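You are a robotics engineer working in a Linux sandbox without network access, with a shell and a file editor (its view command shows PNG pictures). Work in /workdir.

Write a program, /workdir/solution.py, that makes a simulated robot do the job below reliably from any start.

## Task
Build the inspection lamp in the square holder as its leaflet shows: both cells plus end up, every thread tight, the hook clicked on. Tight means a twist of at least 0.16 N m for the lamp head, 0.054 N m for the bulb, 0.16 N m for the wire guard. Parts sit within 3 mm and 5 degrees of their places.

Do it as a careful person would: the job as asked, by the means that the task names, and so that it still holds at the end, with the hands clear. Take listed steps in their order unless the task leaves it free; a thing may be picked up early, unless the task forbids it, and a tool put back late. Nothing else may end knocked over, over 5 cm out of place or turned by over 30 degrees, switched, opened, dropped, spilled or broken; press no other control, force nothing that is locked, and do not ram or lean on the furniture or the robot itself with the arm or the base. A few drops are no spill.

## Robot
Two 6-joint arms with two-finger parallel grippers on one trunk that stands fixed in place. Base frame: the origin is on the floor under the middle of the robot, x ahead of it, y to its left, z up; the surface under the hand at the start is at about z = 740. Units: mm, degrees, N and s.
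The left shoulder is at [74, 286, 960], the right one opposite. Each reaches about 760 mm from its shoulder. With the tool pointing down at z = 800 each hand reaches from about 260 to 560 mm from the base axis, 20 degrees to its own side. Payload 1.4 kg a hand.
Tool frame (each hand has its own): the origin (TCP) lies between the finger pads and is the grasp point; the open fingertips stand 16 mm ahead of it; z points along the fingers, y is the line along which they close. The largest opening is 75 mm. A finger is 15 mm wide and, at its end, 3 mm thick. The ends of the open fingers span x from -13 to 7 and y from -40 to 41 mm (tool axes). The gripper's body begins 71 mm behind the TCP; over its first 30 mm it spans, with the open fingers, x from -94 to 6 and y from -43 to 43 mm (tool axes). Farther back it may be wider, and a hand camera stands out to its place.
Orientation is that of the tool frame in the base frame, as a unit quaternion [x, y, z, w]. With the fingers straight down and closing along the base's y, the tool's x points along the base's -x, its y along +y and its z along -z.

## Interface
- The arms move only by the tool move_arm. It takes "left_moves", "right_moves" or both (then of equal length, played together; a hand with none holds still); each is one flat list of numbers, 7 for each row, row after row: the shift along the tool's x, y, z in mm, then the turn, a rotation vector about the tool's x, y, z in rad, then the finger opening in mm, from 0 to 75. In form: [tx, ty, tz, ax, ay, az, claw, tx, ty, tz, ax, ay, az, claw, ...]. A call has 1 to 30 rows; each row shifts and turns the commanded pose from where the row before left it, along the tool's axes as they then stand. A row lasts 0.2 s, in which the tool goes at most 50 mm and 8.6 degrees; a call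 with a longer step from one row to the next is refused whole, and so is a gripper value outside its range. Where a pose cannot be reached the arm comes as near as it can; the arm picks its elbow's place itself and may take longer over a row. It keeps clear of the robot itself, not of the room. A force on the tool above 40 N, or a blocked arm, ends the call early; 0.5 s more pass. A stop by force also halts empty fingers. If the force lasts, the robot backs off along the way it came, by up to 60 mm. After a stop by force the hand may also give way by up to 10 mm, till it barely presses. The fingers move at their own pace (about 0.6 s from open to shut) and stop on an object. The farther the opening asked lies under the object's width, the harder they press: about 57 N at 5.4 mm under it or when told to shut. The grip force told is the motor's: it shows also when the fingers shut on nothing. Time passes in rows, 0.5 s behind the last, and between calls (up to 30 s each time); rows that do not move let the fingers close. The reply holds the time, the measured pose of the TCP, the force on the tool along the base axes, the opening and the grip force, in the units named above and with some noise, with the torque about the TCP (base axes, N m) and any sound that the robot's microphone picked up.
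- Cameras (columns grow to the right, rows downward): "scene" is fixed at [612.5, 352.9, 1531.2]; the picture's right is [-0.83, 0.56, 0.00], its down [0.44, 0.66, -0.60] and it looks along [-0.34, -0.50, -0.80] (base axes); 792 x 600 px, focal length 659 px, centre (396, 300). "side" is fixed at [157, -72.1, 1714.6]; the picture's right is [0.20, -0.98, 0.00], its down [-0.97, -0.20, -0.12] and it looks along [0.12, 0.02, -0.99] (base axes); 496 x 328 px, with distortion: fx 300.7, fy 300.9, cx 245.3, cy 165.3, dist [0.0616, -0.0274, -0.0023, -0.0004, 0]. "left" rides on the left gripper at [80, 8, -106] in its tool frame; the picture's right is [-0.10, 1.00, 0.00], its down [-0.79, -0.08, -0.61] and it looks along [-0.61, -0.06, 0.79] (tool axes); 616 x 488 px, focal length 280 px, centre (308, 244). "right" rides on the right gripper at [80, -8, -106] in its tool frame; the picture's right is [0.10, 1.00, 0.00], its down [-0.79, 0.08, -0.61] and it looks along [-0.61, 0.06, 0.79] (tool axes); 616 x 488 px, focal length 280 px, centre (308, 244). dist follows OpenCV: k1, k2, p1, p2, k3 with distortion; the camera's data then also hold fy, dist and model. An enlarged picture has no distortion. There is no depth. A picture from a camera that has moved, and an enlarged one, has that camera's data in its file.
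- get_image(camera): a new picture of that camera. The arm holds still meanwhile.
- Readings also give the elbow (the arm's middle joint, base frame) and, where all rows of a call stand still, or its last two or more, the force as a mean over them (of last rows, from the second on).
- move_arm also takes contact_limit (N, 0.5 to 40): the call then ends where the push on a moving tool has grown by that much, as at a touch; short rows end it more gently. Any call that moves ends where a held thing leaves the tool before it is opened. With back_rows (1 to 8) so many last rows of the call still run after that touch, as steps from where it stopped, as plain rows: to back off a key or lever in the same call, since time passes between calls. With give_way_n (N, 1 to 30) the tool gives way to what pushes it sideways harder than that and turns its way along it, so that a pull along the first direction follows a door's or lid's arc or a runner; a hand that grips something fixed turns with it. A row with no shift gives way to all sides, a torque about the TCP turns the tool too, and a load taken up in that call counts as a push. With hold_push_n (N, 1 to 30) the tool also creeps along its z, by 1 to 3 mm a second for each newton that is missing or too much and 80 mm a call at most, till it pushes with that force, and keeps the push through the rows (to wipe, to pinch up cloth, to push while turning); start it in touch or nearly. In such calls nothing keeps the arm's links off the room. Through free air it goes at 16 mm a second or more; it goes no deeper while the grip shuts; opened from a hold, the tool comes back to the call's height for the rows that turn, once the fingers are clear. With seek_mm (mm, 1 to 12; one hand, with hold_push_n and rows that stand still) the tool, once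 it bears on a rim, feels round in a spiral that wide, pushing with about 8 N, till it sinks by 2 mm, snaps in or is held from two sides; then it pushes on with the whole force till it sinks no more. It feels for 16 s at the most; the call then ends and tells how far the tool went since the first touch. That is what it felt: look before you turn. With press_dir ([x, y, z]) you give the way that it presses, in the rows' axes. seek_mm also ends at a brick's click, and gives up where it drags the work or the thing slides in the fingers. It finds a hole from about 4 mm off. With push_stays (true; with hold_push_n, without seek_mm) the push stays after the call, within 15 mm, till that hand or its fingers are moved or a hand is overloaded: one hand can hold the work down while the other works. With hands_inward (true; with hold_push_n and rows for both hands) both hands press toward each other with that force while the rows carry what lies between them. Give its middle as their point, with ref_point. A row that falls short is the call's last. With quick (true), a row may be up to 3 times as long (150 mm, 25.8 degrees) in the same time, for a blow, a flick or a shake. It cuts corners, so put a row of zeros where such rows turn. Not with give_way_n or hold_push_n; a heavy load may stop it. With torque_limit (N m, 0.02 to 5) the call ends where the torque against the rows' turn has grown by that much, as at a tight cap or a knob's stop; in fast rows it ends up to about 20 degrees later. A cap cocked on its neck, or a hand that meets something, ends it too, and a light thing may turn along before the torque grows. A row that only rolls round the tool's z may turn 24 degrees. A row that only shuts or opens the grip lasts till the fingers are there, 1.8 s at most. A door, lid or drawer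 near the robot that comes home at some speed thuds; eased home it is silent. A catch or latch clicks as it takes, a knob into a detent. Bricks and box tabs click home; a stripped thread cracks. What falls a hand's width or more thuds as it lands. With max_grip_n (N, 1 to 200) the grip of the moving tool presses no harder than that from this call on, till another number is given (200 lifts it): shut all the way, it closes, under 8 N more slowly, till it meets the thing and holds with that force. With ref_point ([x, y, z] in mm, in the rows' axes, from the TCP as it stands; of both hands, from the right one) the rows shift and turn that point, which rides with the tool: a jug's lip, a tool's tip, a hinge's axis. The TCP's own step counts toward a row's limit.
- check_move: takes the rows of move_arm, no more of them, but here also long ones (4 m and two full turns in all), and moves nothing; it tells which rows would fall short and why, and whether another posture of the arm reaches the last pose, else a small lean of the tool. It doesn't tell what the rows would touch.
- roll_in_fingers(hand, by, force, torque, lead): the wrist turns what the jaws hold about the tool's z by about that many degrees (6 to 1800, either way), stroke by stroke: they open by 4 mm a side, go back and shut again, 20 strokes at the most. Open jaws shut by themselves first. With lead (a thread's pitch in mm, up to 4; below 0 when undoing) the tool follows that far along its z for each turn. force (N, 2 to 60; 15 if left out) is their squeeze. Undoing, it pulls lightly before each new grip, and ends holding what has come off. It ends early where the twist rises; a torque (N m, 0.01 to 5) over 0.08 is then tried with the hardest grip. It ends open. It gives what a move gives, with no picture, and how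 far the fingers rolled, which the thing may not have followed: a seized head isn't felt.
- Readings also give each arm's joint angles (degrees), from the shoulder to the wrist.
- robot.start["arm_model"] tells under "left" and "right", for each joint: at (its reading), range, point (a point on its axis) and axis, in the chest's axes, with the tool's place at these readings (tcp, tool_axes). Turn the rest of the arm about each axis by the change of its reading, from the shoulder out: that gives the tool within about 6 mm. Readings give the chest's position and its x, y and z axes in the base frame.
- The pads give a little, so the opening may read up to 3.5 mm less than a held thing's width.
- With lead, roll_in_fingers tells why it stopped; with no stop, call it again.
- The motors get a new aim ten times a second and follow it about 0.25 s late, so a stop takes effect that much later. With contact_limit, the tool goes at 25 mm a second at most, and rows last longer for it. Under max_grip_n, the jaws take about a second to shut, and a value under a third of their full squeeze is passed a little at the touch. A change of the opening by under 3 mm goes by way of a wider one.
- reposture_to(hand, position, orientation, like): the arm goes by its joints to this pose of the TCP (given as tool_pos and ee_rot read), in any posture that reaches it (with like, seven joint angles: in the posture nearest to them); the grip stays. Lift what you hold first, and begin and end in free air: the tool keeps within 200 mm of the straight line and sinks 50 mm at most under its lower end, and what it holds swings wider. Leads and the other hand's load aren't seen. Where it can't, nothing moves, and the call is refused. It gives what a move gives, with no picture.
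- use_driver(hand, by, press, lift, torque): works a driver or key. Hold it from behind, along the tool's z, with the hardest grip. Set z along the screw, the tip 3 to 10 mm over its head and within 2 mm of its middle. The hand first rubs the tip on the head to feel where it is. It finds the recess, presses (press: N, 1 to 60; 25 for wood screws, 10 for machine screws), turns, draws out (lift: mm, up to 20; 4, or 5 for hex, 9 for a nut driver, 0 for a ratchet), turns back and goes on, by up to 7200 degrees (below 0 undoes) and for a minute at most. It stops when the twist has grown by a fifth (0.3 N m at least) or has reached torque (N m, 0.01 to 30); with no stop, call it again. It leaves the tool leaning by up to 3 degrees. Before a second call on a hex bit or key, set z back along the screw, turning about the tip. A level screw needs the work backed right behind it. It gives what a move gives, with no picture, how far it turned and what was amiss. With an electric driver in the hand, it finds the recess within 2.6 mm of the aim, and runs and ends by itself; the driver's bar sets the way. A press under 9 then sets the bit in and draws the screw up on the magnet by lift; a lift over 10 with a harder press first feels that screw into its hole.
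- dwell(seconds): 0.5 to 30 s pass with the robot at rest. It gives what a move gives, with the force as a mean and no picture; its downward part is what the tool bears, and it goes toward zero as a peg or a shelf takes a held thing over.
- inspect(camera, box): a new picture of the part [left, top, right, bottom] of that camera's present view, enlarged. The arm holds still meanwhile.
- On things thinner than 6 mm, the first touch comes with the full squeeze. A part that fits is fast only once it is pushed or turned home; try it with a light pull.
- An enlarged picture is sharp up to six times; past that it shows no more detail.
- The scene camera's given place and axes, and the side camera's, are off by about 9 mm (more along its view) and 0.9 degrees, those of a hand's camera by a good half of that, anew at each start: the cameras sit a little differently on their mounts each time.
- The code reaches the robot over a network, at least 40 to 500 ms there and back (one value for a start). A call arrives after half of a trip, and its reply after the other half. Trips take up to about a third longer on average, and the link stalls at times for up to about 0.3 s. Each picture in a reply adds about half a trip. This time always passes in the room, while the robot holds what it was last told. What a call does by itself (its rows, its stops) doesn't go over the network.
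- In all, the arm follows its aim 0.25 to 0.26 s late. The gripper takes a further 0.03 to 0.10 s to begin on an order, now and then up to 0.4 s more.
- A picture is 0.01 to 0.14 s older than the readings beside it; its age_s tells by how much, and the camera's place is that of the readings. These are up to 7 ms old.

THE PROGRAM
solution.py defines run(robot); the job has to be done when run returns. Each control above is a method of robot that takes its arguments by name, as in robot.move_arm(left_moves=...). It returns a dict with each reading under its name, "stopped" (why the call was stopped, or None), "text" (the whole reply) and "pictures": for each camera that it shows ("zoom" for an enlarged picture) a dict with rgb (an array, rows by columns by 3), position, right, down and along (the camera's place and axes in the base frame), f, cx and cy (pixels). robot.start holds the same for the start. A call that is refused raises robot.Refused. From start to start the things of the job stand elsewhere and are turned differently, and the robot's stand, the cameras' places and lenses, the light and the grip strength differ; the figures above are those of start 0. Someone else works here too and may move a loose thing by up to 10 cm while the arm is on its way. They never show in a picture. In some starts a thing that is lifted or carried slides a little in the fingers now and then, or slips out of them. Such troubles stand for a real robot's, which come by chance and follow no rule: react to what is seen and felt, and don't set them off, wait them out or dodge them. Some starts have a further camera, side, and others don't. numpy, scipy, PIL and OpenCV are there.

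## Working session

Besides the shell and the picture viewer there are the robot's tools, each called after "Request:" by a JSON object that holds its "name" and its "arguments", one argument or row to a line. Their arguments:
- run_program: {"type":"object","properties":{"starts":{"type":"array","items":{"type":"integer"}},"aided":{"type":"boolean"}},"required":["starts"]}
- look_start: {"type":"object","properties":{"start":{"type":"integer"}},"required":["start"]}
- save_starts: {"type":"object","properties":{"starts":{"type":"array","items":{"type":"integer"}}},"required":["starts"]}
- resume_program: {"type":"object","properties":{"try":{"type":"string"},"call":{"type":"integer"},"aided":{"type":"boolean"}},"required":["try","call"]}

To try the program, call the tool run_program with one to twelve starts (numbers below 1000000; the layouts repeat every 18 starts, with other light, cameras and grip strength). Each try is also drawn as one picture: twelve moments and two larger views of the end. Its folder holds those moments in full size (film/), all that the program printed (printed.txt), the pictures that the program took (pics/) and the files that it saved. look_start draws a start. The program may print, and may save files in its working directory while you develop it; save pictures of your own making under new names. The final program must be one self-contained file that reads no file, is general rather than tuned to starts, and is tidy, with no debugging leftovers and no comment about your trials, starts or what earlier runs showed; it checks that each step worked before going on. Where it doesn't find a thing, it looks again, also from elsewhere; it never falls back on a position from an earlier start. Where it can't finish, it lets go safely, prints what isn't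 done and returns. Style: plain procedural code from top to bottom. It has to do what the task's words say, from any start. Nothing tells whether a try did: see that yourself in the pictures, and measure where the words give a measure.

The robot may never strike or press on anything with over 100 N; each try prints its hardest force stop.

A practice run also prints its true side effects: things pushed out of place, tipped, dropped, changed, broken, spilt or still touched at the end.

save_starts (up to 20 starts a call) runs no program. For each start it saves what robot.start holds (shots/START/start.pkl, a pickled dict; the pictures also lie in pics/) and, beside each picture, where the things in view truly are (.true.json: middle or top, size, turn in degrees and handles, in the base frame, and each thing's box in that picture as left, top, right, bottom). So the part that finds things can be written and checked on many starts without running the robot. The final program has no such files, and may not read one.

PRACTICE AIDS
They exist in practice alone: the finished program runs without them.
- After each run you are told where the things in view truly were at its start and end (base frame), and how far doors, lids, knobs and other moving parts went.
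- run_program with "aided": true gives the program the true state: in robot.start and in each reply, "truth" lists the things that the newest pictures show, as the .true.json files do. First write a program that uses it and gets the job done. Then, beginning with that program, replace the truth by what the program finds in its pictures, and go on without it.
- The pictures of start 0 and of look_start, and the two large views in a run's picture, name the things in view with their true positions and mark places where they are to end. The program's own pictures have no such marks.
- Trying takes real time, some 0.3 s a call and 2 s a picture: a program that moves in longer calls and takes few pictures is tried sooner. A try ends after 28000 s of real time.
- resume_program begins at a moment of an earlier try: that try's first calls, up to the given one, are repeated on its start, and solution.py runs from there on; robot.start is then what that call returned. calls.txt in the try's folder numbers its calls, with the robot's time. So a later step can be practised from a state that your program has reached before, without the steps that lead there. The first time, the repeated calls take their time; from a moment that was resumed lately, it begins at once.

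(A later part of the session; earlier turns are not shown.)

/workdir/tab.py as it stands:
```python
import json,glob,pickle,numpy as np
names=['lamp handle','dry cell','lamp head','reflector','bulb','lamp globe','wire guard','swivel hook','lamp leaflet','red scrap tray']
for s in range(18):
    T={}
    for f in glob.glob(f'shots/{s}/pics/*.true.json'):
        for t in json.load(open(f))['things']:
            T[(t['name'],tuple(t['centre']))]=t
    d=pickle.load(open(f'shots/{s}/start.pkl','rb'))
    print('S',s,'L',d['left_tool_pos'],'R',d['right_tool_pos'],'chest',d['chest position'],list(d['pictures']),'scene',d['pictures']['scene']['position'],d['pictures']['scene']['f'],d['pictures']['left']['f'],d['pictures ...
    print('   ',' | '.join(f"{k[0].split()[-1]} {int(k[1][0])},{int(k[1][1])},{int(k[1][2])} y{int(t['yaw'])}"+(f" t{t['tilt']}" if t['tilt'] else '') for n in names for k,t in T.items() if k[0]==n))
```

```bash
cd /workdir; cat > solution.py <<'E'
import numpy as np, cv2, time
from scipy.spatial.transform import Rotation as Rot
np.set_printoptions(precision=2,suppress=True,linewidth=200)
def run(robot):
    h='right'
    r=robot.start
    P=np.array(r[h+'_tool_pos']); R=Rot.from_quat(r[h+'_ee_rot'])
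    P=P.copy()
    def mv(d,n=None,rv=(0,0,0),tag='',still=0,**k):
        nonlocal P,R
        d=np.array(d,float); n=n or max(1,int(np.ceil(np.linalg.norm(d)/30)))
        rows=[]
        for i in range(n): rows+= list(R.inv().apply(d/n))+[0,0,0,75]
        rows+=[0,0,0,0,0,0,75]*still
        r=robot.move_arm(**{h+'_moves':[float(x) for x in rows]},**k)
        P=P+d
        e=(Rot.from_quat(r[h+'_ee_rot'])*R.inv()).as_rotvec(degrees=True)
        print(tag,d,'t',r['time_s'],'err',np.array(r[h+'_tool_pos'])-P,'rot',e,'F',r[h+'_contact_force'],'T',r[h+'_torque'],r[h+'_joint angles'],r['stopped'],list(r.get('pictures',{})))
        return r
    r=mv([0,0,0]); print(r['text']); print(r.keys())
    r=mv([180,420,0]); print(r['text'])
    for i in range(3): mv([0,0,0])
    r=robot.dwell(seconds=2); print(r['text'])
    mv([0,0,-60])
    for ax in range(3):
        d=np.zeros(3); d[ax]=1
        for i in range(6): mv(d)
        for i in range(8): mv(-d)
        mv(2*d)
    for ax in range(3):
        d=np.zeros(3); d[ax]=20
        mv(d);mv(-d);mv(-d);mv(d)
    print(robot.check_move(right_moves=[-300,0,0,0,0,0,75])['text'])
    print(robot.check_move(right_moves=[-100,0,0,0,0,0,75,0,0,0,0,0,3,75]))
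    print(robot.get_image(camera='right')['text'])
E
```

```text
(no output)
```

Request:
{"name": "run_program", "arguments": {
  "starts": [1]
}}

```text
start 1: the program ran to its end; ended at 65 s after 67 calls; force stops 0; side effects: none; picture: runs/003_start1/film.png
truly, at the start (base frame, mm): lamp handle middle [615.0, -159.0, 794.0], turned -99.0 degrees; dry cell middle [467.0, 193.0, 765.0], turned 132.0 degrees; dry cell middle [520.0, 156.0, 765.0], turned -168.0 degrees; reflector middle [504.0, -155.0, 748.0], turned 143.0 degrees; lamp globe middle [390.0, 130.0, 774.0], turned 169.0 degrees; lamp head middle [592.0, 4.0, 758.0], turned -125.0 degrees; bulb middle [576.0, 114.0, 765.0], turned -117.0 degrees; wire guard middle [510.0, -233.0, 783.0], turned 78.0 degrees; swivel hook middle [424.0, -134.0, 767.0], turned 23.0 degrees; black thumb nut middle [465.0, 419.0, 876.0], turned -90.0 degrees; gearbox cover middle [465.0, 480.0, 858.0], turned -90.0 degrees; yellow patch lead middle [395.0, -507.0, 743.0]; red scrap tray middle [365.0, 300.0, 752.0], turned -87.0 degrees; yellow banana plug middle [541.0, -429.0, 747.0], turned 90.0 degrees; stripped gear middle [515.0, 315.0, 754.0], turned -90.0 degrees; yellow banana plug middle [541.0, -585.0, 747.0], turned 90.0 degrees
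truly, at the end (base frame, mm): lamp handle middle [615.0, -159.0, 794.0], turned -99.0 degrees; dry cell middle [467.0, 193.0, 765.0], turned 132.0 degrees; dry cell middle [520.0, 156.0, 765.0], turned -168.0 degrees; reflector middle [504.0, -155.0, 748.0], turned 143.0 degrees; lamp globe middle [390.0, 130.0, 774.0], turned 169.0 degrees; lamp head middle [592.0, 4.0, 758.0], turned -125.0 degrees; bulb middle [576.0, 114.0, 765.0], turned -117.0 degrees; wire guard middle [510.0, -233.0, 783.0], turned 78.0 degrees; swivel hook middle [424.0, -134.0, 767.0], turned 23.0 degrees; black thumb nut middle [465.0, 419.0, 876.0], turned -90.0 degrees; gearbox cover middle [465.0, 480.0, 858.0], turned -90.0 degrees; red scrap tray middle [365.0, 300.0, 752.0], turned -87.0 degrees; yellow banana plug middle [541.0, -429.0, 747.0], turned 90.0 degrees; stripped gear middle [515.0, 315.0, 754.0], turned -90.0 degrees; lamp leaflet middle [776.0, -57.0, 873.0], turned -89.0 degrees; yellow patch lead middle [395.0, -507.0, 743.0]
 t 53.6 err [-41.9 -91.3  -0.5] rot [ 0.57 -0.69  0.  ] F [-3.4, -0.5, -1.8] T [0.04, -0.02, -0.04] [22.7, 39.1, 0.0, 64.7, 75.9, 90.0, 22.8] None []
 [-20.  -0.  -0.] t 54.5 err [-40.5 -93.4  -3.4] rot [ 0.11  0.34 -0.  ] F [3.8, 0.9, 1.3] T [0.03, 0.06, 0.02] [23.4, 35.5, 0.0, 71.5, 73.8, 90.0, 23.5] None []
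 [-20.  -0.  -0.] t 55.6 err [-41.4 -92.6  -1.9] rot [0.23 0.23 0.23] F [6.2, 1.9, 1.2] T [-0.02, 0.02, 0.05] [24.7, 30.7, 0.0, 78.6, 71.3, 90.0, 24.6] None []
 [20.  0.  0.] t 56.5 err [-43.1 -90.7  -1.6] rot [ 0.46 -0.34  0.11] F [-5.5, -2.4, -1.6] T [0.03, -0.01, -0.03] [23.9, 34.4, 0.0, 72.7, 73.0, 90.0, 23.9] None []
 [ 0. 20.  0.] t 57.6 err [-41.4 -93.4  -0.4] rot [ 0.57 -0.46  0.11] F [-3.5, -2.4, -0.6] T [0.07, 0.0, 0.05] [25.9, 36.5, 0.0, 69.0, 74.4, 90.0, 25.9] None []
 [ -0. -20.  -0.] t 58.5 err [-42.5 -90.7  -2.9] rot [0.12 0.23 0.11] F [1.1, 0.3, 0.1] T [0.01, 0.04, -0.01] [23.9, 35.2, 0.0, 71.8, 73.7, 90.0, 23.9] None []
 [ -0. -20.  -0.] t 59.4 err [-42.2 -90.7  -1.9] rot [ 0.23  0.11 -0.  ] F [2.7, 1.0, 0.4] T [0.0, 0.04, -0.03] [21.3, 33.2, 0.0, 74.7, 72.7, 90.0, 21.4] None []
 [ 0. 20.  0.] t 60.3 err [-42.  -93.7   0.7] rot [ 0.46 -0.46  0.12] F [-3.4, -1.6, -1.4] T [0.06, -0.04, 0.03] [23.5, 34.1, 0.0, 72.5, 73.3, 90.0, 23.5] None []
 [ 0.  0. 20.] t 61.3 err [-41.2 -91.7  -0.6] rot [ 0.46 -0.46  0.12] F [-3.4, -1.1, -1.5] T [0.05, -0.05, 0.04] [23.7, 34.4, 0.0, 67.8, 77.7, 90.0, 23.6] None []
 [ -0.  -0. -20.] t 62.2 err [-40.9 -92.4   0.3] rot [ 0.46 -0.34  0.  ] F [1.8, 1.0, 1.1] T [-0.03, 0.04, 0.0] [23.5, 34.6, 0.0, 72.0, 73.5, 90.0, 23.6] None []
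 [ -0.  -0. -20.] t 63.1 err [-41.1 -92.1   2. ] rot [ 0.46 -0.46  0.12] F [2.6, 0.3, 0.9] T [0.0, 0.02, 0.02] [23.6, 34.8, 0.0, 75.7, 69.4, 90.0, 23.6] None []
 [ 0.  0. 20.] t 64.1 err [-41.9 -92.5  -2.5] rot [0.34 0.   0.11] F [-3.0, -2.3, -2.2] T [0.06, -0.01, 0.0] [23.6, 34.8, 0.0, 72.3, 73.3, 90.0, 23.6] None []
right hand would fall short: row 1 (row 1: joint 4 at its end (1 is at the shoulder); short by 236.0 mm and 0.0 degrees; no clear posture reaches the last pose from here)
{'stopped': None, 'text': 'right hand would fall short: row 1, 2 (row 1: joint 4 at its end (1 is at the shoulder); short by 36.0 mm and 0.0 degrees; no clear posture reaches the last pose from here)', 'right hand would fall short': 'row 1, 2 (row 1: joint 4 at its end (1 is at the shoulder); short by 36.0 mm and 0.0 degrees; no clear posture reaches the last pose from here)', 'pictures': {}}
taken
```

```bash
cd /workdir; cut -c1-190 runs/003_start1/printed.txt | head -110
```

```text
 [0. 0. 0.] t 0.9 err [0. 0. 0.] rot [0. 0. 0.] F [0.6, 0.3, -0.5] T [-0.01, -0.02, -0.01] [-32.4, 4.8, 0.0, 98.6, 76.6, 90.6, -32.3] None []
time_s: 0.9
left_tool_pos: [260.5, 467.3, 962.9]
left_ee_rot: [-0.001, 1.0, 0.008, 0.0]
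left_contact_force: [-0.2, 0.5, 0.0]
left_mean force: [0.19, -0.1, 0.14]
left_torque: [-0.04, -0.03, 0.01]
left_gripper_width: 75.0
left_gripper_force: 0.1
left_joint angles: [-34.0, 5.0, 0.0, 103.3, 71.2, 90.7, -33.9]
left_elbow: [95.9, 324.1, 1223.0]
right_tool_pos: [263.7, -459.0, 984.7]
right_ee_rot: [0.001, 1.0, -0.004, -0.003]
right_contact_force: [0.6, 0.3, -0.5]
right_mean force: [0.15, 0.01, -0.01]
right_torque: [-0.01, -0.02, -0.01]
right_gripper_width: 75.0
right_gripper_force: 0.0
right_joint angles: [-32.4, 4.8, 0.0, 98.6, 76.6, 90.6, -32.3]
right_elbow: [96.0, -323.1, 1223.1]
right joints allow a turn about the tool's z of: [160.0, -80.0]
chest position: [0.0, 0.1, 960.1]
chest axes: [[1.0, 0.0, 0.0], [0.0, 1.0, 0.0], [0.0, 0.0, 1.0]]
dict_keys(['stopped', 'text', 'time_s', 'left_tool_pos', 'left_ee_rot', 'left_contact_force', 'left_mean force', 'left_torque', 'left_gripper_width', 'left_gripper_force', 'left_joint angles
 [180. 420.   0.] t 4.2 err [-37.8 -90.5  -1.6] rot [ 1.03 -1.15  0.  ] F [-2.4, -1.4, -2.3] T [0.09, -0.1, 0.02] [23.5, 35.7, 0.0, 56.6, 86.6, 89.8, 23.6] None []
time_s: 4.2
left_tool_pos: [260.5, 467.4, 962.9]
left_ee_rot: [-0.001, 1.0, 0.008, 0.0]
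left_contact_force: [0.0, 0.7, 0.2]
left_torque: [0.0, 0.01, 0.02]
left_gripper_width: 75.0
left_gripper_force: 0.1
left_joint angles: [-34.0, 5.0, 0.0, 103.3, 71.2, 90.7, -33.9]
left_elbow: [95.9, 324.1, 1223.0]
right_tool_pos: [405.9, -129.5, 983.1]
right_ee_rot: [0.001, 1.0, 0.005, 0.007]
right_contact_force: [-2.4, -1.4, -2.3]
right_torque: [0.09, -0.1, 0.02]
right_gripper_width: 75.0
right_gripper_force: 0.1
right_joint angles: [23.5, 35.7, 0.0, 56.6, 86.6, 89.8, 23.6]
right_elbow: [219.9, -230.1, 1174.0]
right hand out of reach, approached as far as the arm can: row 13 (row 13: joint 4 at its end (1 is at the shoulder); short by 16.0 mm and 0.0 degrees)
right joints allow a turn about the tool's z of: [90.0, -150.0]
chest position: [0.0, 0.1, 960.1]
chest axes: [[1.0, 0.0, 0.0], [0.0, 1.0, 0.0], [0.0, 0.0, 1.0]]
 [0. 0. 0.] t 5.1 err [-37.7 -90.4  -1.5] rot [ 1.03 -1.26  0.12] F [-2.1, -0.5, -2.3] T [0.1, -0.06, 0.04] [23.6, 35.7, 0.0, 56.6, 86.6, 89.8, 23.6] None []
 [0. 0. 0.] t 6.0 err [-37.7 -90.3  -1.5] rot [ 1.03 -1.26  0.12] F [-2.8, -2.3, -2.1] T [0.08, -0.11, 0.02] [23.6, 35.7, 0.0, 56.6, 86.6, 89.8, 23.6] None []
 [0. 0. 0.] t 7.0 err [-37.7 -90.3  -1.5] rot [ 1.03 -1.26  0.12] F [-2.8, -0.8, -1.4] T [0.09, -0.11, 0.0] [23.6, 35.7, 0.0, 56.6, 86.6, 89.8, 23.6] None []
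time_s: 9.7
left_tool_pos: [260.5, 467.4, 963.0]
left_ee_rot: [-0.001, 1.0, 0.008, 0.0]
left_contact_force: [-0.2, 0.6, 0.5]
left_mean force: [0.09, -0.05, 0.13]
left_torque: [0.0, 0.01, 0.01]
left_gripper_width: 75.0
left_gripper_force: 0.0
left_joint angles: [-34.0, 5.0, 0.0, 103.3, 71.2, 90.7, -33.9]
left_elbow: [95.9, 324.1, 1223.0]
right_tool_pos: [406.1, -129.2, 983.2]
right_ee_rot: [0.0, 1.0, 0.005, 0.008]
right_contact_force: [-2.4, -0.5, -1.5]
right_mean force: [-2.53, -1.34, -1.4]
right_torque: [0.09, -0.11, 0.03]
right_gripper_width: 75.0
right_gripper_force: 0.1
right_joint angles: [23.6, 35.7, 0.0, 56.6, 86.6, 89.8, 23.6]
right_elbow: [219.9, -230.1, 1174.0]
chest position: [0.0, 0.1, 960.1]
chest axes: [[1.0, 0.0, 0.0], [0.0, 1.0, 0.0], [0.0, 0.0, 1.0]]
 [  0.   0. -60.] t 10.8 err [-40.2 -92.5  -2.4] rot [ 0.23  0.11 -0.  ] F [4.6, 2.3, 0.4] T [0.05, 0.06, 0.01] [23.5, 35.4, 0.0, 71.4, 73.8, 89.9, 23.6] None []
 [1. 0. 0.] t 11.8 err [-41.8 -92.1  -2.7] rot [ 0.23  0.34 -0.  ] F [-5.2, -2.1, -1.0] T [0.04, -0.03, 0.04] [23.6, 35.5, 0.0, 71.3, 74.0, 89.9, 23.6] None []
 [1. 0. 0.] t 12.7 err [-42.2 -92.3  -2.5] rot [ 0.23  0.23 -0.  ] F [-0.1, -1.2, -0.6] T [0.05, 0.01, -0.01] [23.5, 35.5, 0.0, 71.3, 73.9, 89.9, 23.6] None []
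 [1. 0. 0.] t 13.6 err [-41.4 -92.4  -1.1] rot [ 0.34 -0.   -0.12] F [-5.0, -2.8, -0.9] T [0.04, -0.02, -0.04] [23.4, 35.5, 0.0, 70.8, 74.0, 89.9, 23.6] None []
 [1. 0. 0.] t 14.5 err [-41.8 -91.7  -0.6] rot [ 0.46 -0.23 -0.12] F [-1.7, 0.2, -1.0] T [0.04, 0.0, 0.04] [23.4, 35.5, 0.0, 70.7, 73.9, 89.9, 23.6] None []
 [1. 0. 0.] t 15.4 err [-41.2 -91.2   0.3] rot [ 0.57 -0.34 -0.11] F [-1.8, -1.2, -0.9] T [0.04, -0.02, -0.04] [23.4, 35.7, 0.0, 70.1, 74.1, 89.9, 23.6] None []
 [1. 0. 0.] t 16.3 err [-41.6 -91.2   0.3] rot [ 0.57 -0.46 -0.11] F [-0.7, -0.8, -0.7] T [-0.02, -0.02, -0.02] [23.4, 35.8, 0.0, 69.9, 74.1, 89.9, 23.6] None []
 [-1. -0. -0.] t 17.3 err [-40.4 -90.8   0.3] rot [ 0.57 -0.57 -0.11] F [-0.8, 0.4, 1.2] T [0.03, 0.02, 0.02] [23.4, 35.8, 0.0, 69.9, 74.1, 89.9, 23.6] None []
 [-1. -0. -0.] t 18.2 err [-40.5 -91.   -0.3] rot [ 0.57 -0.34 -0.  ] F [0.5, -0.1, 0.5] T [0.02, 0.05, -0.02] [23.5, 35.8, 0.0, 70.1, 74.1, 89.9, 23.6] None []
 [-1. -0. -0.] t 19.1 err [-40.9 -91.5  -1.9] rot [ 0.34 -0.   -0.  ] F [1.5, 1.0, 0.9] T [0.03, 0.03, -0.04] [23.5, 35.8, 0.0, 70.5, 74.0, 89.9, 23.6] None []
 [-1. -0. -0.] t 20.1 err [-41.  -91.9  -3. ] rot [ 0.23  0.11 -0.  ] F [1.5, 0.8, 0.9] T [0.03, 0.06, 0.01] [23.5, 35.8, 0.0, 70.9, 73.9, 89.9, 23.6] None []
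 [-1. -0. -0.] t 21.0 err [-40.4 -91.4  -3. ] rot [0.23 0.23 0.11] F [1.3, 1.6, 1.0] T [0.01, 0.01, -0.03] [23.6, 35.8, 0.0, 70.9, 74.0, 89.9, 23.6] None []
 [-1. -0. -0.] t 21.9 err [-41.3 -92.1  -2.5] rot [0.23 0.23 0.11] F [1.7, 1.4, 0.5] T [0.03, 0.05, -0.01] [23.6, 35.2, 0.0, 71.6, 73.8, 89.9, 23.6] None []
 [-1. -0. -0.] t 22.8 err [-41.1 -91.9  -3.3] rot [0.23 0.23 0.11] F [1.2, 0.6, 0.5] T [-0.02, 0.05, 0.01] [23.6, 35.2, 0.0, 71.9, 73.6, 89.9, 23.7] None []
 [-1. -0. -0.] t 23.7 err [-40.6 -92.2  -2.8] rot [0.23 0.34 0.11] F [1.8, 0.3, -0.1] T [0.03, 0.07, -0.04] [23.7, 35.1, 0.0, 72.0, 73.6, 90.0, 23.7] None []
 [2. 0. 0.] t 24.6 err [-42.1 -92.2  -2.4] rot [0.23 0.23 0.11] F [-0.7, -1.1, -0.4] T [0.01, 0.01, 0.03] [23.6, 35.1, 0.0, 71.9, 73.7, 90.0, 23.6] None []
 [0. 1. 0.] t 25.6 err [-41.8 -93.2  -2.4] rot [0.23 0.23 0.11] F [-1.7, -0.1, -0.1] T [0.03, 0.01, 0.0] [23.6, 35.1, 0.0, 71.9, 73.7, 90.0, 23.6] None []
 [0. 1. 0.] t 26.5 err [-41.2 -92.8  -1.5] rot [0.34 0.   0.11] F [-0.6, -0.7, -0.4] T [0.03, 0.01, 0.03] [23.7, 35.1, 0.0, 71.5, 73.6, 90.0, 23.7] None []
 [0. 1. 0.] t 27.4 err [-41.1 -92.6  -0.7] rot [ 0.46 -0.11  0.11] F [-1.3, -0.6, -0.1] T [0.04, 0.0, 0.01] [23.9, 35.1, 0.0, 71.3, 73.8, 90.0, 23.9] None []
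 [0. 1. 0.] t 28.4 err [-41.2 -92.8  -0.5] rot [ 0.46 -0.23  0.23] F [0.8, -0.4, -1.0] T [0.0, 0.0, 0.04] [24.0, 35.1, 0.0, 71.3, 73.7, 90.0, 24.0] None []
 [0. 1. 0.] t 29.3 err [-41.2 -93.8  -0.4] rot [ 0.46 -0.23  0.23] F [1.1, 0.9, -0.4] T [0.0, -0.01, 0.03] [24.0, 35.1, 0.0, 71.3, 73.7, 90.0, 24.0] None []
 [0. 1. 0.] t 30.2 err [-41.3 -93.5   0. ] rot [ 0.46 -0.23  0.23] F [-1.1, -1.4, -0.2] T [0.05, -0.03, 0.0] [24.2, 35.1, 0.0, 71.2, 73.8, 90.0, 24.1] None []
 [-0. -1. -0.] t 31.1 err [-40.6 -92.2  -0.2] rot [ 0.46 -0.34  0.23] F [-2.7, -1.2, -0.7] T [-0.02, 0.02, 0.01] [24.2, 35.2, 0.0, 71.0, 73.8, 90.0, 24.1] None []
 [-0. -1. -0.] t 32.1 err [-40.5 -91.4  -0.1] rot [ 0.46 -0.34  0.11] F [-1.0, -1.3, -0.6] T [0.02, -0.03, -0.05] [24.1, 35.2, 0.0, 71.0, 73.8, 90.0, 24.1] None []
 [-0. -1. -0.] t 33.0 err [-40.  -91.5  -0.3] rot [ 0.46 -0.34  0.  ] F [-0.5, -0.2, -0.2] T [0.04, 0.01, 0.0] [24.0, 35.2, 0.0, 71.0, 73.8, 90.0, 24.1] None []
 [-0. -1. -0.] t 33.9 err [-40.8 -91.1  -0.9] rot [ 0.46 -0.12 -0.  ] F [1.3, 0.4, 0.1] T [0.02, 0.01, 0.0] [23.9, 35.2, 0.0, 71.2, 73.7, 90.0, 24.0] None []
 [-0. -1. -0.] t 34.9 err [-40.5 -90.7  -1. ] rot [ 0.34 -0.11 -0.  ] F [1.0, 1.5, -0.1] T [0.04, 0.02, -0.04] [23.8, 35.2, 0.0, 71.2, 73.8, 90.0, 23.9] None []
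 [-0. -1. -0.] t 35.8 err [-40.3 -90.2  -1. ] rot [ 0.34 -0.11 -0.  ] F [1.2, 1.3, 0.9] T [0.04, 0.02, -0.03] [23.7, 35.2, 0.0, 71.3, 73.8, 90.0, 23.8] None []
 [-0. -1. -0.] t 36.7 err [-41.5 -90.8  -2.5] rot [ 0.23  0.11 -0.  ] F [2.1, 1.0, 0.3] T [0.02, 0.04, 0.01] [23.6, 35.2, 0.0, 71.7, 73.7, 90.0, 23.7] None []
 [-0. -1. -0.] t 37.7 err [-41.6 -89.8  -2.5] rot [ 0.23  0.11 -0.  ] F [1.1, 1.1, -0.4] T [0.01, 0.02, -0.05] [23.6, 35.2, 0.0, 71.7, 73.7, 90.0, 23.7] None []
 [0. 2. 0.] t 38.7 err [-41.9 -91.3  -2.6] rot [0.23 0.11 0.11] F [-0.2, -0.4, -0.6] T [0.04, 0.0, 0.01] [23.7, 35.2, 0.0, 71.7, 73.7, 90.0, 23.8] None []
 [0. 0. 1.] t 39.6 err [-41.8 -91.4  -2.9] rot [0.23 0.11 0.11] F [-0.4, -0.5, -1.1] T [0.02, -0.01, 0.05] [23.7, 35.2, 0.0, 71.6, 73.8, 90.0, 23.7] None []
 [0. 0. 1.] t 40.5 err [-41.7 -91.4  -3.9] rot [0.23 0.11 0.11] F [0.2, -0.3, -1.0] T [0.03, 0.02, 0.01] [23.7, 35.2, 0.0, 71.6, 73.8, 90.0, 23.7] None []
 [0. 0. 1.] t 41.4 err [-41.5 -91.7  -4.2] rot [ 0.23  0.11 -0.  ] F [-0.1, 0.2, -1.0] T [0.07, 0.01, -0.01] [23.7, 35.2, 0.0, 71.4, 74.0, 90.0, 23.7] None []
 [0. 0. 1.] t 42.4 err [-41.5 -91.9  -4.8] rot [ 0.23  0.23 -0.  ] F [0.4, -0.2, -0.3] T [0.06, 0.0, -0.01] [23.6, 35.1, 0.0, 71.4, 74.1, 90.0, 23.7] None []
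 [0. 0. 1.] t 43.3 err [-41.9 -92.1  -4.5] rot [ 0.23  0.23 -0.  ] F [0.3, 0.5, -1.0] T [0.04, -0.03, 0.0] [23.6, 35.1, 0.0, 71.2, 74.4, 90.0, 23.7] None []
 [0. 0. 1.] t 44.2 err [-41.  -91.6  -3.4] rot [ 0.23  0.11 -0.  ] F [-0.7, 0.5, -1.0] T [0.05, 0.0, -0.01] [23.6, 35.1, 0.0, 70.6, 74.7, 90.0, 23.7] None []
 [-0. -0. -1.] t 45.1 err [-40.9 -91.6  -2.5] rot [ 0.34  0.11 -0.  ] F [-0.7, 0.5, 0.3] T [0.03, 0.0, 0.03] [23.6, 35.1, 0.0, 70.6, 74.7, 90.0, 23.7] None []
 [-0. -0. -1.] t 46.1 err [-40.9 -91.2  -1.5] rot [0.34 0.   0.11] F [0.5, 0.5, -0.2] T [0.03, 0.0, 0.02] [23.7, 35.1, 0.0, 70.6, 74.6, 90.0, 23.7] None []
 [-0. -0. -1.] t 47.0 err [-42.1 -91.2  -2.3] rot [0.23 0.11 0.11] F [-2.5, -0.5, -0.8] T [0.03, 0.02, -0.02] [23.8, 35.1, 0.0, 71.1, 74.4, 90.0, 23.8] None []
```

```bash
cd /workdir; cat > kin.py <<'E'
import numpy as np, pickle
from scipy.spatial.transform import Rotation as Rot
from scipy.optimize import least_squares
np.set_printoptions(precision=2,suppress=True,linewidth=200)
def fk(m,q,chest=(0,0,960)):
    R=np.eye(3);t=np.zeros(3);pts=[]
    for i in range(7):
        a=np.array(m['axis'][i],float);p=np.array(m['point'][i],float)
        pts.append(R@p+t+chest)
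        if np.linalg.norm(a)<.5: continue
        Ri=Rot.from_rotvec(a/np.linalg.norm(a)*np.radians(q[i]-m['at'][i])).as_matrix()
        t=t+R@(p-Ri@p);R=R@Ri
    return R@np.array(m['tcp'])+t+chest,R@np.array(m['tool_axes']).T,pts
if __name__=='__main__':
    d=pickle.load(open('shots/1/start.pkl','rb'));m=d['arm_model']['right']
    print(fk(m,[23.5, 35.7, 0.0, 56.6, 86.6, 89.8, 23.6])[:2])
    p,R,pts=fk(m,[0,0,0,90,90,90,0]);print(p,R,np.array(pts))
    Rd=np.diag([-1,1,-1.])
    for tilt in (0,5,10,20,30):
      out=[]
      for r in range(200,660,40):
        best=None
        for z in range(740,1150,5):
            Rt=Rot.from_euler('y',-tilt,degrees=True).as_matrix()@Rd
            def f(x):
                p,R,_=fk(m,[0,x[0],0,x[1],x[2],90,0]);return np.r_[(p-[60+r,-300,z])[[0,2]],100*Rot.from_matrix(R@Rt.T).as_rotvec()[1]]
            s=least_squares(f,[30,70,70] if best is None else best[1],bounds=([-88,2,-88],[118,175,88]))
            if s.cost<.01: best=(z,s.x)
            elif best is not None: break
        out.append((r,best and best[0]))
      print(tilt,out)
E
python3 kin.py
```

```text
(array([ 406.41, -129.56,  983.54]), array([[-1.  ,  0.  ,  0.02],
       [ 0.  ,  1.  ,  0.01],
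       [-0.02,  0.01, -1.  ]]))
[ 281.06 -300.01 1043.72] [[-1.  0. -0.]
 [ 0.  1. -0.]
 [ 0.  0. -1.]] [[  60.   -300.    919.1 ]
 [  80.   -299.99  960.  ]
 [  80.   -299.99  960.  ]
 [  80.02 -299.94 1224.03]
 [ 325.03 -300.01 1283.96]
 [ 364.47 -300.01 1209.97]
 [ 325.04 -300.02 1174.66]]
0 [(200, 1030), (240, 1030), (280, 1025), (320, 1015), (360, 995), (400, 965), (440, 920), (480, 830), (520, None), (560, None), (600, None), (640, None)]
5 [(200, 1050), (240, 1050), (280, 1050), (320, 1040), (360, 1020), (400, 995), (440, 960), (480, 895), (520, None), (560, None), (600, None), (640, None)]
10 [(200, 1065), (240, 1070), (280, 1070), (320, 1060), (360, 1050), (400, 1025), (440, 995), (480, 940), (520, 835), (560, None), (600, None), (640, None)]
20 [(200, 1105), (240, 1110), (280, 1115), (320, 1110), (360, 1100), (400, 1085), (440, 1055), (480, 1015), (520, 955), (560, 850), (600, None), (640, None)]
30 [(200, 1145), (240, 1145), (280, 1145), (320, 1145), (360, 1145), (400, 1135), (440, 1115), (480, 1080), (520, 1030), (560, 965), (600, 865), (640, None)]
```

```bash
mkdir -p /workdir/dev; cd /workdir/dev; mv ../kin.py ../tab.py .; cat > base0.py <<'E'
import numpy as np, cv2, time, pickle
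from scipy.spatial.transform import Rotation as Rot
np.set_printoptions(precision=2,suppress=True,linewidth=200)
LOG=[]
S={}
def tool(head,tilt,roll=0):
    return Rot.from_euler('ZYX',[head,-tilt,roll],degrees=True).as_matrix()@np.diag([-1.,1,-1])
def call(name,**k):
    r=getattr(S['robot'],name)(**k)
    if 'left_tool_pos' in r: S['r']=r
    return r
def pose(h):
    r=S['r']; return np.array(r[h+'_tool_pos']),Rot.from_quat(r[h+'_ee_rot']).as_matrix()
def rows_between(p0,R0,p1,R1,w,step=35,ang=7):
    rv=Rot.from_matrix(R0.T@R1).as_rotvec()
    n=int(max(1,np.ceil(np.linalg.norm(p1-p0)/step),np.ceil(np.degrees(np.linalg.norm(rv))/ang)))
    return [list((R0@Rot.from_rotvec(rv*i/n).as_matrix()).T@(p1-p0)/n)+list(rv/n)+[w] for i in range(n)]
def play(h,rows,**k):
    for i in range(0,len(rows),30):
        r=call('move_arm',**{h+'_moves':[float(x) for row in rows[i:i+30] for x in row]},**k)
        if r['stopped'] or 'out of reach' in r['text']: print('!!',r['stopped'],[l for l in r['text'].split('\n') if 'reach' in l]); break
    return r
def go(h,p,R,w=75,**k):
    p0,R0=pose(h)
    return play(h,rows_between(p0,R0,np.array(p,float),R,w),**k)
def snap(cam,box=None,tag=''):
    r=call('get_image',camera=cam) if box is None else call('inspect',camera=cam,box=[int(b) for b in box])
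    pic=list(r['pictures'].values())[0]
    LOG.append(dict(tag=tag,cam=cam,box=box,pic=pic,read={k:v for k,v in S['r'].items() if k not in('pictures','text')},truth=r.get('truth')))
    return pic
def proj(pic,P):
    d=np.asarray(P,float)-pic['position']; z=d@pic['along']
    return np.stack([pic['cx']+pic['f']*(d@pic['right'])/z,pic['cy']+pic['f']*(d@pic['down'])/z],-1)
def begin(robot):
    S['robot']=robot;S['r']=robot.start
def dump():
    pickle.dump(dict(log=LOG,arm_model=S['robot'].start['arm_model']),open('log.pkl','wb'))
E
cat > e1.py <<'E'
def run(robot):
    begin(robot)
    rng=np.random.default_rng(int(abs(robot.start['left_tool_pos'][0])*10))
    for h,sg in(('right',-1),('left',1)):
        go(h,[350,sg*330,960],tool(0,20))
        for i in range(22):
            p=np.array([rng.uniform(360,520),sg*rng.uniform(-40,220),rng.uniform(895,980)])
            rad=np.degrees(np.arctan2(p[1]-sg*300,p[0]-60))
            t=rng.uniform(22,42) if np.hypot(p[0]-60,p[1]-sg*300)>400 else rng.uniform(5,35)
            go(h,p,tool(rad+rng.uniform(-35,35),t))
            call('dwell',seconds=0.5)
            snap(h,tag='cal')
        go(h,[300,sg*420,960],tool(0,10))
    snap('scene')
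    dump()
E
cat base0.py e1.py > ../solution.py
```

```text
(no output)
```

Request:
{"name": "run_program", "arguments": {
  "starts": [1,10,16],
  "aided": true
}}

```text
start 1: the program ran to its end; ended at 163 s after 137 calls; force stops 0; side effects: none; picture: runs/004_start1/film.png
truly, at the start (base frame, mm): lamp handle middle [615.0, -159.0, 794.0], turned -99.0 degrees; dry cell middle [467.0, 193.0, 765.0], turned 132.0 degrees; dry cell middle [520.0, 156.0, 765.0], turned -168.0 degrees; reflector middle [504.0, -155.0, 748.0], turned 143.0 degrees; lamp globe middle [390.0, 130.0, 774.0], turned 169.0 degrees; lamp head middle [592.0, 4.0, 758.0], turned -125.0 degrees; bulb middle [576.0, 114.0, 765.0], turned -117.0 degrees; wire guard middle [510.0, -233.0, 783.0], turned 78.0 degrees; swivel hook middle [424.0, -134.0, 767.0], turned 23.0 degrees; black thumb nut middle [465.0, 419.0, 876.0], turned -90.0 degrees; gearbox cover middle [465.0, 480.0, 858.0], turned -90.0 degrees; yellow patch lead middle [395.0, -507.0, 743.0]; red scrap tray middle [365.0, 300.0, 752.0], turned -87.0 degrees; yellow banana plug middle [541.0, -429.0, 747.0], turned 90.0 degrees; stripped gear middle [515.0, 315.0, 754.0], turned -90.0 degrees; yellow banana plug middle [541.0, -585.0, 747.0], turned 90.0 degrees
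truly, at the end (base frame, mm): lamp handle middle [615.0, -159.0, 794.0], turned -99.0 degrees; dry cell middle [467.0, 193.0, 765.0], turned 132.0 degrees; dry cell middle [520.0, 156.0, 765.0], turned -168.0 degrees; reflector middle [504.0, -155.0, 748.0], turned 143.0 degrees; lamp globe middle [390.0, 130.0, 774.0], turned 169.0 degrees; lamp head middle [592.0, 4.0, 758.0], turned -125.0 degrees; bulb middle [576.0, 114.0, 765.0], turned -117.0 degrees; wire guard middle [510.0, -233.0, 783.0], turned 78.0 degrees; swivel hook middle [424.0, -134.0, 767.0], turned 23.0 degrees; black thumb nut middle [465.0, 419.0, 876.0], turned -90.0 degrees; gearbox cover middle [465.0, 480.0, 858.0], turned -90.0 degrees; yellow patch lead middle [395.0, -507.0, 743.0]; red scrap tray middle [365.0, 300.0, 752.0], turned -87.0 degrees; yellow banana plug middle [541.0, -429.0, 747.0], turned 90.0 degrees; stripped gear middle [515.0, 315.0, 754.0], turned -90.0 degrees; yellow banana plug middle [541.0, -585.0, 747.0], turned 90.0 degrees

start 10: the program ran to its end; ended at 143 s after 137 calls; force stops 0; side effects: none; picture: runs/004_start10/film.png
truly, at the start (base frame, mm): lamp handle middle [372.0, 10.0, 794.0], turned 3.0 degrees; dry cell middle [521.0, 170.0, 765.0], turned -137.0 degrees; dry cell middle [357.0, 134.0, 765.0], turned 157.0 degrees; reflector middle [294.0, -150.0, 748.0], turned -80.0 degrees; lamp globe middle [510.0, 62.0, 774.0], turned 15.0 degrees; lamp head middle [607.0, 127.0, 758.0], turned 136.0 degrees; bulb middle [456.0, -112.0, 765.0], turned -26.0 degrees; wire guard middle [532.0, -189.0, 783.0], turned -6.0 degrees; swivel hook middle [394.0, 61.0, 767.0], turned 3.0 degrees; red scrap tray middle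 [365.0, 350.0, 752.0], turned -87.0 degrees; black thumb nut middle [465.0, 469.0, 876.0], turned -90.0 degrees; stripped gear middle [515.0, 365.0, 754.0], turned -90.0 degrees; yellow banana plug middle [541.0, -379.0, 747.0], turned 90.0 degrees; yellow patch lead middle [395.0, -457.0, 743.0]; gearbox cover middle [465.0, 530.0, 858.0], turned -90.0 degrees
truly, at the end (base frame, mm): lamp handle middle [372.0, 10.0, 794.0], turned 3.0 degrees; dry cell middle [521.0, 170.0, 765.0], turned -137.0 degrees; dry cell middle [357.0, 134.0, 765.0], turned 157.0 degrees; reflector middle [294.0, -150.0, 748.0], turned -80.0 degrees; lamp globe middle [510.0, 62.0, 774.0], turned 15.0 degrees; lamp head middle [607.0, 127.0, 758.0], turned 136.0 degrees; bulb middle [456.0, -112.0, 765.0], turned -26.0 degrees; wire guard middle [532.0, -189.0, 783.0], turned -6.0 degrees; swivel hook middle [394.0, 61.0, 767.0], turned 3.0 degrees; black thumb nut middle [465.0, 469.0, 876.0], turned -90.0 degrees; gearbox cover middle [465.0, 530.0, 858.0], turned -90.0 degrees; red scrap tray middle [365.0, 350.0, 752.0], turned -87.0 degrees; yellow patch lead middle [395.0, -457.0, 743.0]; stripped gear middle [515.0, 365.0, 754.0], turned -90.0 degrees; yellow banana plug middle [541.0, -379.0, 747.0], turned 90.0 degrees; yellow banana plug middle [541.0, -535.0, 747.0], turned 90.0 degrees

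start 16: the program ran to its end; ended at 161 s after 137 calls; force stops 0; side effects: none; picture: runs/004_start16/film.png
truly, at the start (base frame, mm): lamp handle middle [366.0, 211.0, 794.0], turned 1.0 degrees; dry cell middle [509.0, 160.0, 765.0], turned -36.0 degrees; dry cell middle [301.0, 153.0, 765.0], turned -84.0 degrees; reflector middle [325.0, 20.0, 748.0], turned -160.0 degrees; lamp globe middle [412.0, -125.0, 774.0], turned 164.0 degrees; lamp head middle [585.0, 248.0, 758.0], turned -89.0 degrees; bulb middle [323.0, -134.0, 765.0], turned 83.0 degrees; wire guard middle [597.0, -8.0, 783.0], turned -102.0 degrees; swivel hook middle [340.0, -189.0, 767.0], turned 71.0 degrees; red scrap tray middle [365.0, 400.0, 752.0], turned -87.0 degrees; yellow patch lead middle [395.0, -407.0, 743.0]; yellow banana plug middle [541.0, -329.0, 747.0], turned 90.0 degrees; stripped gear middle [515.0, 415.0, 754.0], turned -90.0 degrees; black thumb nut middle [465.0, 519.0, 876.0], turned -90.0 degrees
truly, at the end (base frame, mm): lamp handle middle [366.0, 211.0, 794.0], turned 1.0 degrees; dry cell middle [509.0, 160.0, 765.0], turned -36.0 degrees; dry cell middle [301.0, 153.0, 765.0], turned -84.0 degrees; reflector middle [325.0, 20.0, 748.0], turned -160.0 degrees; lamp globe middle [412.0, -125.0, 774.0], turned 164.0 degrees; lamp head middle [585.0, 248.0, 758.0], turned -89.0 degrees; bulb middle [323.0, -134.0, 765.0], turned 83.0 degrees; wire guard middle [597.0, -8.0, 783.0], turned -102.0 degrees; swivel hook middle [340.0, -189.0, 767.0], turned 71.0 degrees; black thumb nut middle [465.0, 519.0, 876.0], turned -90.0 degrees; red scrap tray middle [365.0, 400.0, 752.0], turned -87.0 degrees; yellow patch lead middle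 [395.0, -407.0, 743.0]; gearbox cover middle [465.0, 580.0, 858.0], turned -90.0 degrees; stripped gear middle [515.0, 415.0, 754.0], turned -90.0 degrees; yellow banana plug middle [541.0, -485.0, 747.0], turned 90.0 degrees; yellow banana plug middle [541.0, -329.0, 747.0], turned 90.0 degrees
!! None ["right hand out of reach, approached as far as the arm can: row 4 (row 4: the arm can't take that pose from this posture; short by 7.0 mm and 1.0 degrees)"]
```

```bash
ls /workdir/runs
```

```text
002_start1
003_start1
004_start1
004_start10
004_start16
```

```bash
cd /workdir; ls -la --time-style=full-iso runs/004_start*/log.pkl; cat > dev/mont.py <<'E'
import cv2,numpy as np
def mont(ims,fn,cols=3,scale=1.0,rgb=True):
    ims=[cv2.resize(np.ascontiguousarray(i),None,fx=scale,fy=scale,interpolation=cv2.INTER_AREA if scale<1 else cv2.INTER_CUBIC) for i in ims]
    H=max(i.shape[0] for i in ims);W=max(i.shape[1] for i in ims)
    rows=(len(ims)+cols-1)//cols
    out=np.zeros((H*rows,W*cols,3),np.uint8)
    for k,i in enumerate(ims):
        if i.ndim==2: i=np.dstack([i]*3)
        out[k//cols*H:k//cols*H+i.shape[0],k%cols*W:k%cols*W+i.shape[1]]=i
    cv2.imwrite('/workdir/pics/'+fn,out[:,:,::-1] if rgb else out)
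E
cd dev; python3 -c "
import pickle;from mont import *
L=pickle.load(open('../runs/004_start10/log.pkl','rb'))['log']
mont([L[i]['pic']['rgb'] for i in (0,5,10,23,30,40)],'a.png',3,0.85)
print(L[0]['truth'][:2])"
```

```text
-rw-r--r-- 1 agent agent 41379770 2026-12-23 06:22:41.965944122 +0000 runs/004_start1/log.pkl
-rw-r--r-- 1 agent agent 41384718 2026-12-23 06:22:32.445944549 +0000 runs/004_start10/log.pkl
-rw-r--r-- 1 agent agent 41376157 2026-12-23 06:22:46.321943926 +0000 runs/004_start16/log.pkl
[{'name': 'lamp handle', 'centre': [372.0, 10.0, 794.0], 'size': [38.0, 38.0, 109.0], 'yaw': 3.0, 'tilt': 0, 'foot_top_z': [740.0, 849.0]}, {'name': 'dry cell', 'centre': [521.0, 170.0, 765.0], 'size': [26.0, 26.0, 50.0], 'yaw': -137.0, 'tilt': 0, 'foot_top_z': [740.0, 790.0]}]
```

View /workdir/pics/a.png

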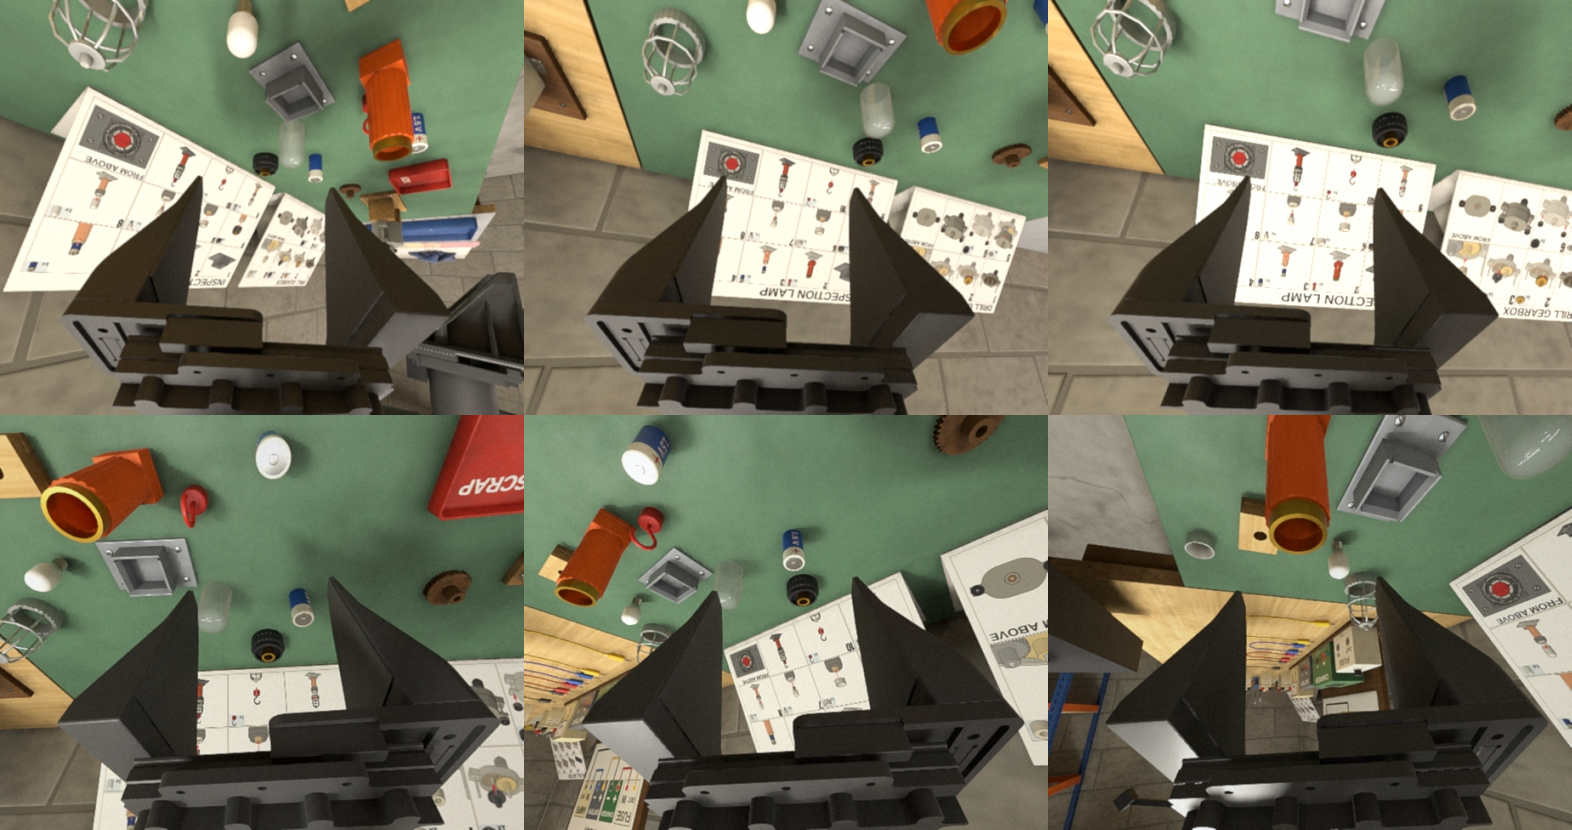

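```bash
cd /workdir/dev; cat > e2.py <<'E'
def run(robot):
    begin(robot)
    for h,sg in(('right',-1),('left',1)):
        go(h,[250,sg*480,980],tool(sg*35,0))
    pic=snap('scene',tag='full')
    T={(t['name'],tuple(t['centre'])):t for t in LOG[-1]['truth']}
    tray=[t for t in robot.start['truth']+LOG[-1]['truth'] if 'tray' in t['name']][0]['centre']
    items=[(k[0],k[1]) for k in T if any(n in k[0] for n in('handle','cell','head','reflector','bulb','globe','guard','hook'))]
    items+=[('holder',(tray[0]+102,tray[1]-356,755)),('block',(tray[0]-5,tray[1]-440,750))]
    for n,c in items:
        u,v=proj(pic,c)
        u=np.clip(u,66,792-66);v=np.clip(v,50,550)
        snap('scene',[u-66,v-50,u+66,v+50],tag=n)
    # hand camera close-ups
    for n,c in items:
        c=np.array(c,float)
        h,sg=('left',1) if c[1]>0 else ('right',-1)
        rad=np.arctan2(c[1]-sg*300,c[0]-60);u=np.array([np.cos(rad),np.sin(rad),0])
        for back,tilt in((70,38),):
            p=c-u*back;p[2]=885
            p0,R0=pose(h)
            go(h,[*p0[:2],950],R0);go(h,[*p[:2],950],tool(np.degrees(rad),tilt));go(h,p,tool(np.degrees(rad),tilt))
            call('dwell',seconds=.5)
            pic=snap(h,tag='full '+n)
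            a,b=proj(pic,c)
            a=np.clip(a,100,516);b=np.clip(b,80,400)
            snap(h,[a-100,b-80,a+100,b+80],tag='hand '+n)
        p0,R0=pose(h);go(h,[*p0[:2],960],R0);go(h,[300,sg*400,960],tool(0,10))
    dump()
E
cat base0.py e2.py > ../solution.py
```

```text
(no output)
```

Request:
{"name": "run_program", "arguments": {
  "starts": [8,16],
  "aided": true
}}

```text
start 8: the program ran to its end; ended at 111 s after 102 calls; force stops 0; side effects: none; picture: runs/005_start8/film.png
truly, at the start (base frame, mm): lamp handle middle [608.0, 22.0, 794.0], turned 121.0 degrees; dry cell middle [576.0, 301.0, 765.0], turned 142.0 degrees; dry cell middle [392.0, 151.0, 765.0], turned -137.0 degrees; reflector middle [388.0, 251.0, 748.0], turned 9.0 degrees; lamp globe middle [551.0, -67.0, 774.0], turned 129.0 degrees; lamp head middle [614.0, 115.0, 758.0], turned 149.0 degrees; bulb middle [515.0, 100.0, 770.0], turned 75.0 degrees; wire guard middle [465.0, -70.0, 783.0], turned 72.0 degrees; swivel hook middle [390.0, -105.0, 767.0], turned 133.0 degrees; red scrap tray middle [415.0, 450.0, 752.0], turned -87.0 degrees; yellow patch lead middle [445.0, -357.0, 743.0]; yellow banana plug middle [591.0, -279.0, 747.0], turned 90.0 degrees
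truly, at the end (base frame, mm): lamp handle middle [608.0, 22.0, 794.0], turned 121.0 degrees; dry cell middle [576.0, 301.0, 765.0], turned 142.0 degrees; dry cell middle [392.0, 151.0, 765.0], turned -137.0 degrees; reflector middle [388.0, 251.0, 748.0], turned 9.0 degrees; lamp globe middle [551.0, -67.0, 774.0], turned 129.0 degrees; lamp head middle [614.0, 115.0, 758.0], turned 149.0 degrees; bulb middle [515.0, 100.0, 770.0], turned 75.0 degrees; wire guard middle [465.0, -70.0, 783.0], turned 72.0 degrees; swivel hook middle [390.0, -105.0, 767.0], turned 133.0 degrees; red scrap tray middle [415.0, 450.0, 752.0], turned -87.0 degrees; yellow patch lead middle [445.0, -357.0, 743.0]; black thumb nut middle [515.0, 569.0, 876.0], turned -90.0 degrees; gearbox cover middle [515.0, 630.0, 858.0], turned -90.0 degrees; stripped gear middle [565.0, 465.0, 754.0], turned -90.0 degrees; yellow banana plug middle [591.0, -435.0, 747.0], turned 90.0 degrees; blue banana plug middle [591.0, -482.0, 747.0], turned 90.0 degrees

start 16: the program ran to its end; ended at 123 s after 102 calls; force stops 0; side effects: none; picture: runs/005_start16/film.png
truly, at the start (base frame, mm): lamp handle middle [366.0, 211.0, 794.0], turned 1.0 degrees; dry cell middle [509.0, 160.0, 765.0], turned -36.0 degrees; dry cell middle [301.0, 153.0, 765.0], turned -84.0 degrees; reflector middle [325.0, 20.0, 748.0], turned -160.0 degrees; lamp globe middle [412.0, -125.0, 774.0], turned 164.0 degrees; lamp head middle [585.0, 248.0, 758.0], turned -89.0 degrees; bulb middle [323.0, -134.0, 765.0], turned 83.0 degrees; wire guard middle [597.0, -8.0, 783.0], turned -102.0 degrees; swivel hook middle [340.0, -189.0, 767.0], turned 71.0 degrees; red scrap tray middle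 [365.0, 400.0, 752.0], turned -87.0 degrees; yellow patch lead middle [395.0, -407.0, 743.0]; yellow banana plug middle [541.0, -329.0, 747.0], turned 90.0 degrees; stripped gear middle [515.0, 415.0, 754.0], turned -90.0 degrees; black thumb nut middle [465.0, 519.0, 876.0], turned -90.0 degrees
truly, at the end (base frame, mm): lamp handle middle [366.0, 211.0, 794.0], turned 1.0 degrees; dry cell middle [509.0, 160.0, 765.0], turned -36.0 degrees; dry cell middle [301.0, 153.0, 765.0], turned -84.0 degrees; reflector middle [325.0, 20.0, 748.0], turned -160.0 degrees; lamp globe middle [412.0, -125.0, 774.0], turned 164.0 degrees; lamp head middle [585.0, 248.0, 758.0], turned -89.0 degrees; bulb middle [323.0, -134.0, 765.0], turned 83.0 degrees; wire guard middle [597.0, -8.0, 783.0], turned -102.0 degrees; swivel hook middle [340.0, -189.0, 767.0], turned 71.0 degrees; black thumb nut middle [465.0, 519.0, 876.0], turned -90.0 degrees; red scrap tray middle [365.0, 400.0, 752.0], turned -87.0 degrees; yellow patch lead middle [395.0, -407.0, 743.0]; gearbox cover middle [465.0, 580.0, 858.0], turned -90.0 degrees; stripped gear middle [515.0, 415.0, 754.0], turned -90.0 degrees; yellow banana plug middle [541.0, -329.0, 747.0], turned 90.0 degrees; yellow banana plug middle [541.0, -485.0, 747.0], turned 90.0 degrees
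!! None ["left hand out of reach, approached as far as the arm can: row 7 (row 7: the arm would meet the robot's body; short by 27.0 mm and 5.0 degrees)"]
!! None ["left hand out of reach, approached as far as the arm can: row 1 (row 1: the arm would meet the robot's body; short by 33.0 mm and 3.0 degrees)"]
```

```bash
cd /workdir/dev; python3 -c "
import pickle;from mont import *
L=pickle.load(open('../runs/005_start8/log.pkl','rb'))['log']
print([(i,l['tag']) for i,l in enumerate(L)])
mont([l['pic']['rgb'][::-1,::-1] for l in L if l['tag'].startswith('hand')],'a.png',4,0.75)
mont([l['pic']['rgb'] for l in L[1:] if l['cam']=='scene'],'b.png',4,0.6)
"
```

```text
[(0, 'full'), (1, 'lamp handle'), (2, 'dry cell'), (3, 'dry cell'), (4, 'reflector'), (5, 'lamp globe'), (6, 'lamp head'), (7, 'bulb'), (8, 'wire guard'), (9, 'swivel hook'), (10, 'holder'), (11, 'block'), (12, 'full lamp handle'), (13, 'hand lamp handle'), (14, 'full dry cell'), (15, 'hand dry cell'), (16, 'full dry cell'), (17, 'hand dry cell'), (18, 'full reflector'), (19, 'hand reflector'), (20, 'full lamp globe'), (21, 'hand lamp globe'), (22, 'full lamp head'), (23, 'hand lamp head'), (24, 'full bulb'), (25, 'hand bulb'), (26, 'full wire guard'), (27, 'hand wire guard'), (28, 'full swivel hook'), (29, 'hand swivel hook'), (30, 'full holder'), (31, 'hand holder'), (32, 'full block'), (33, 'hand block')]
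```

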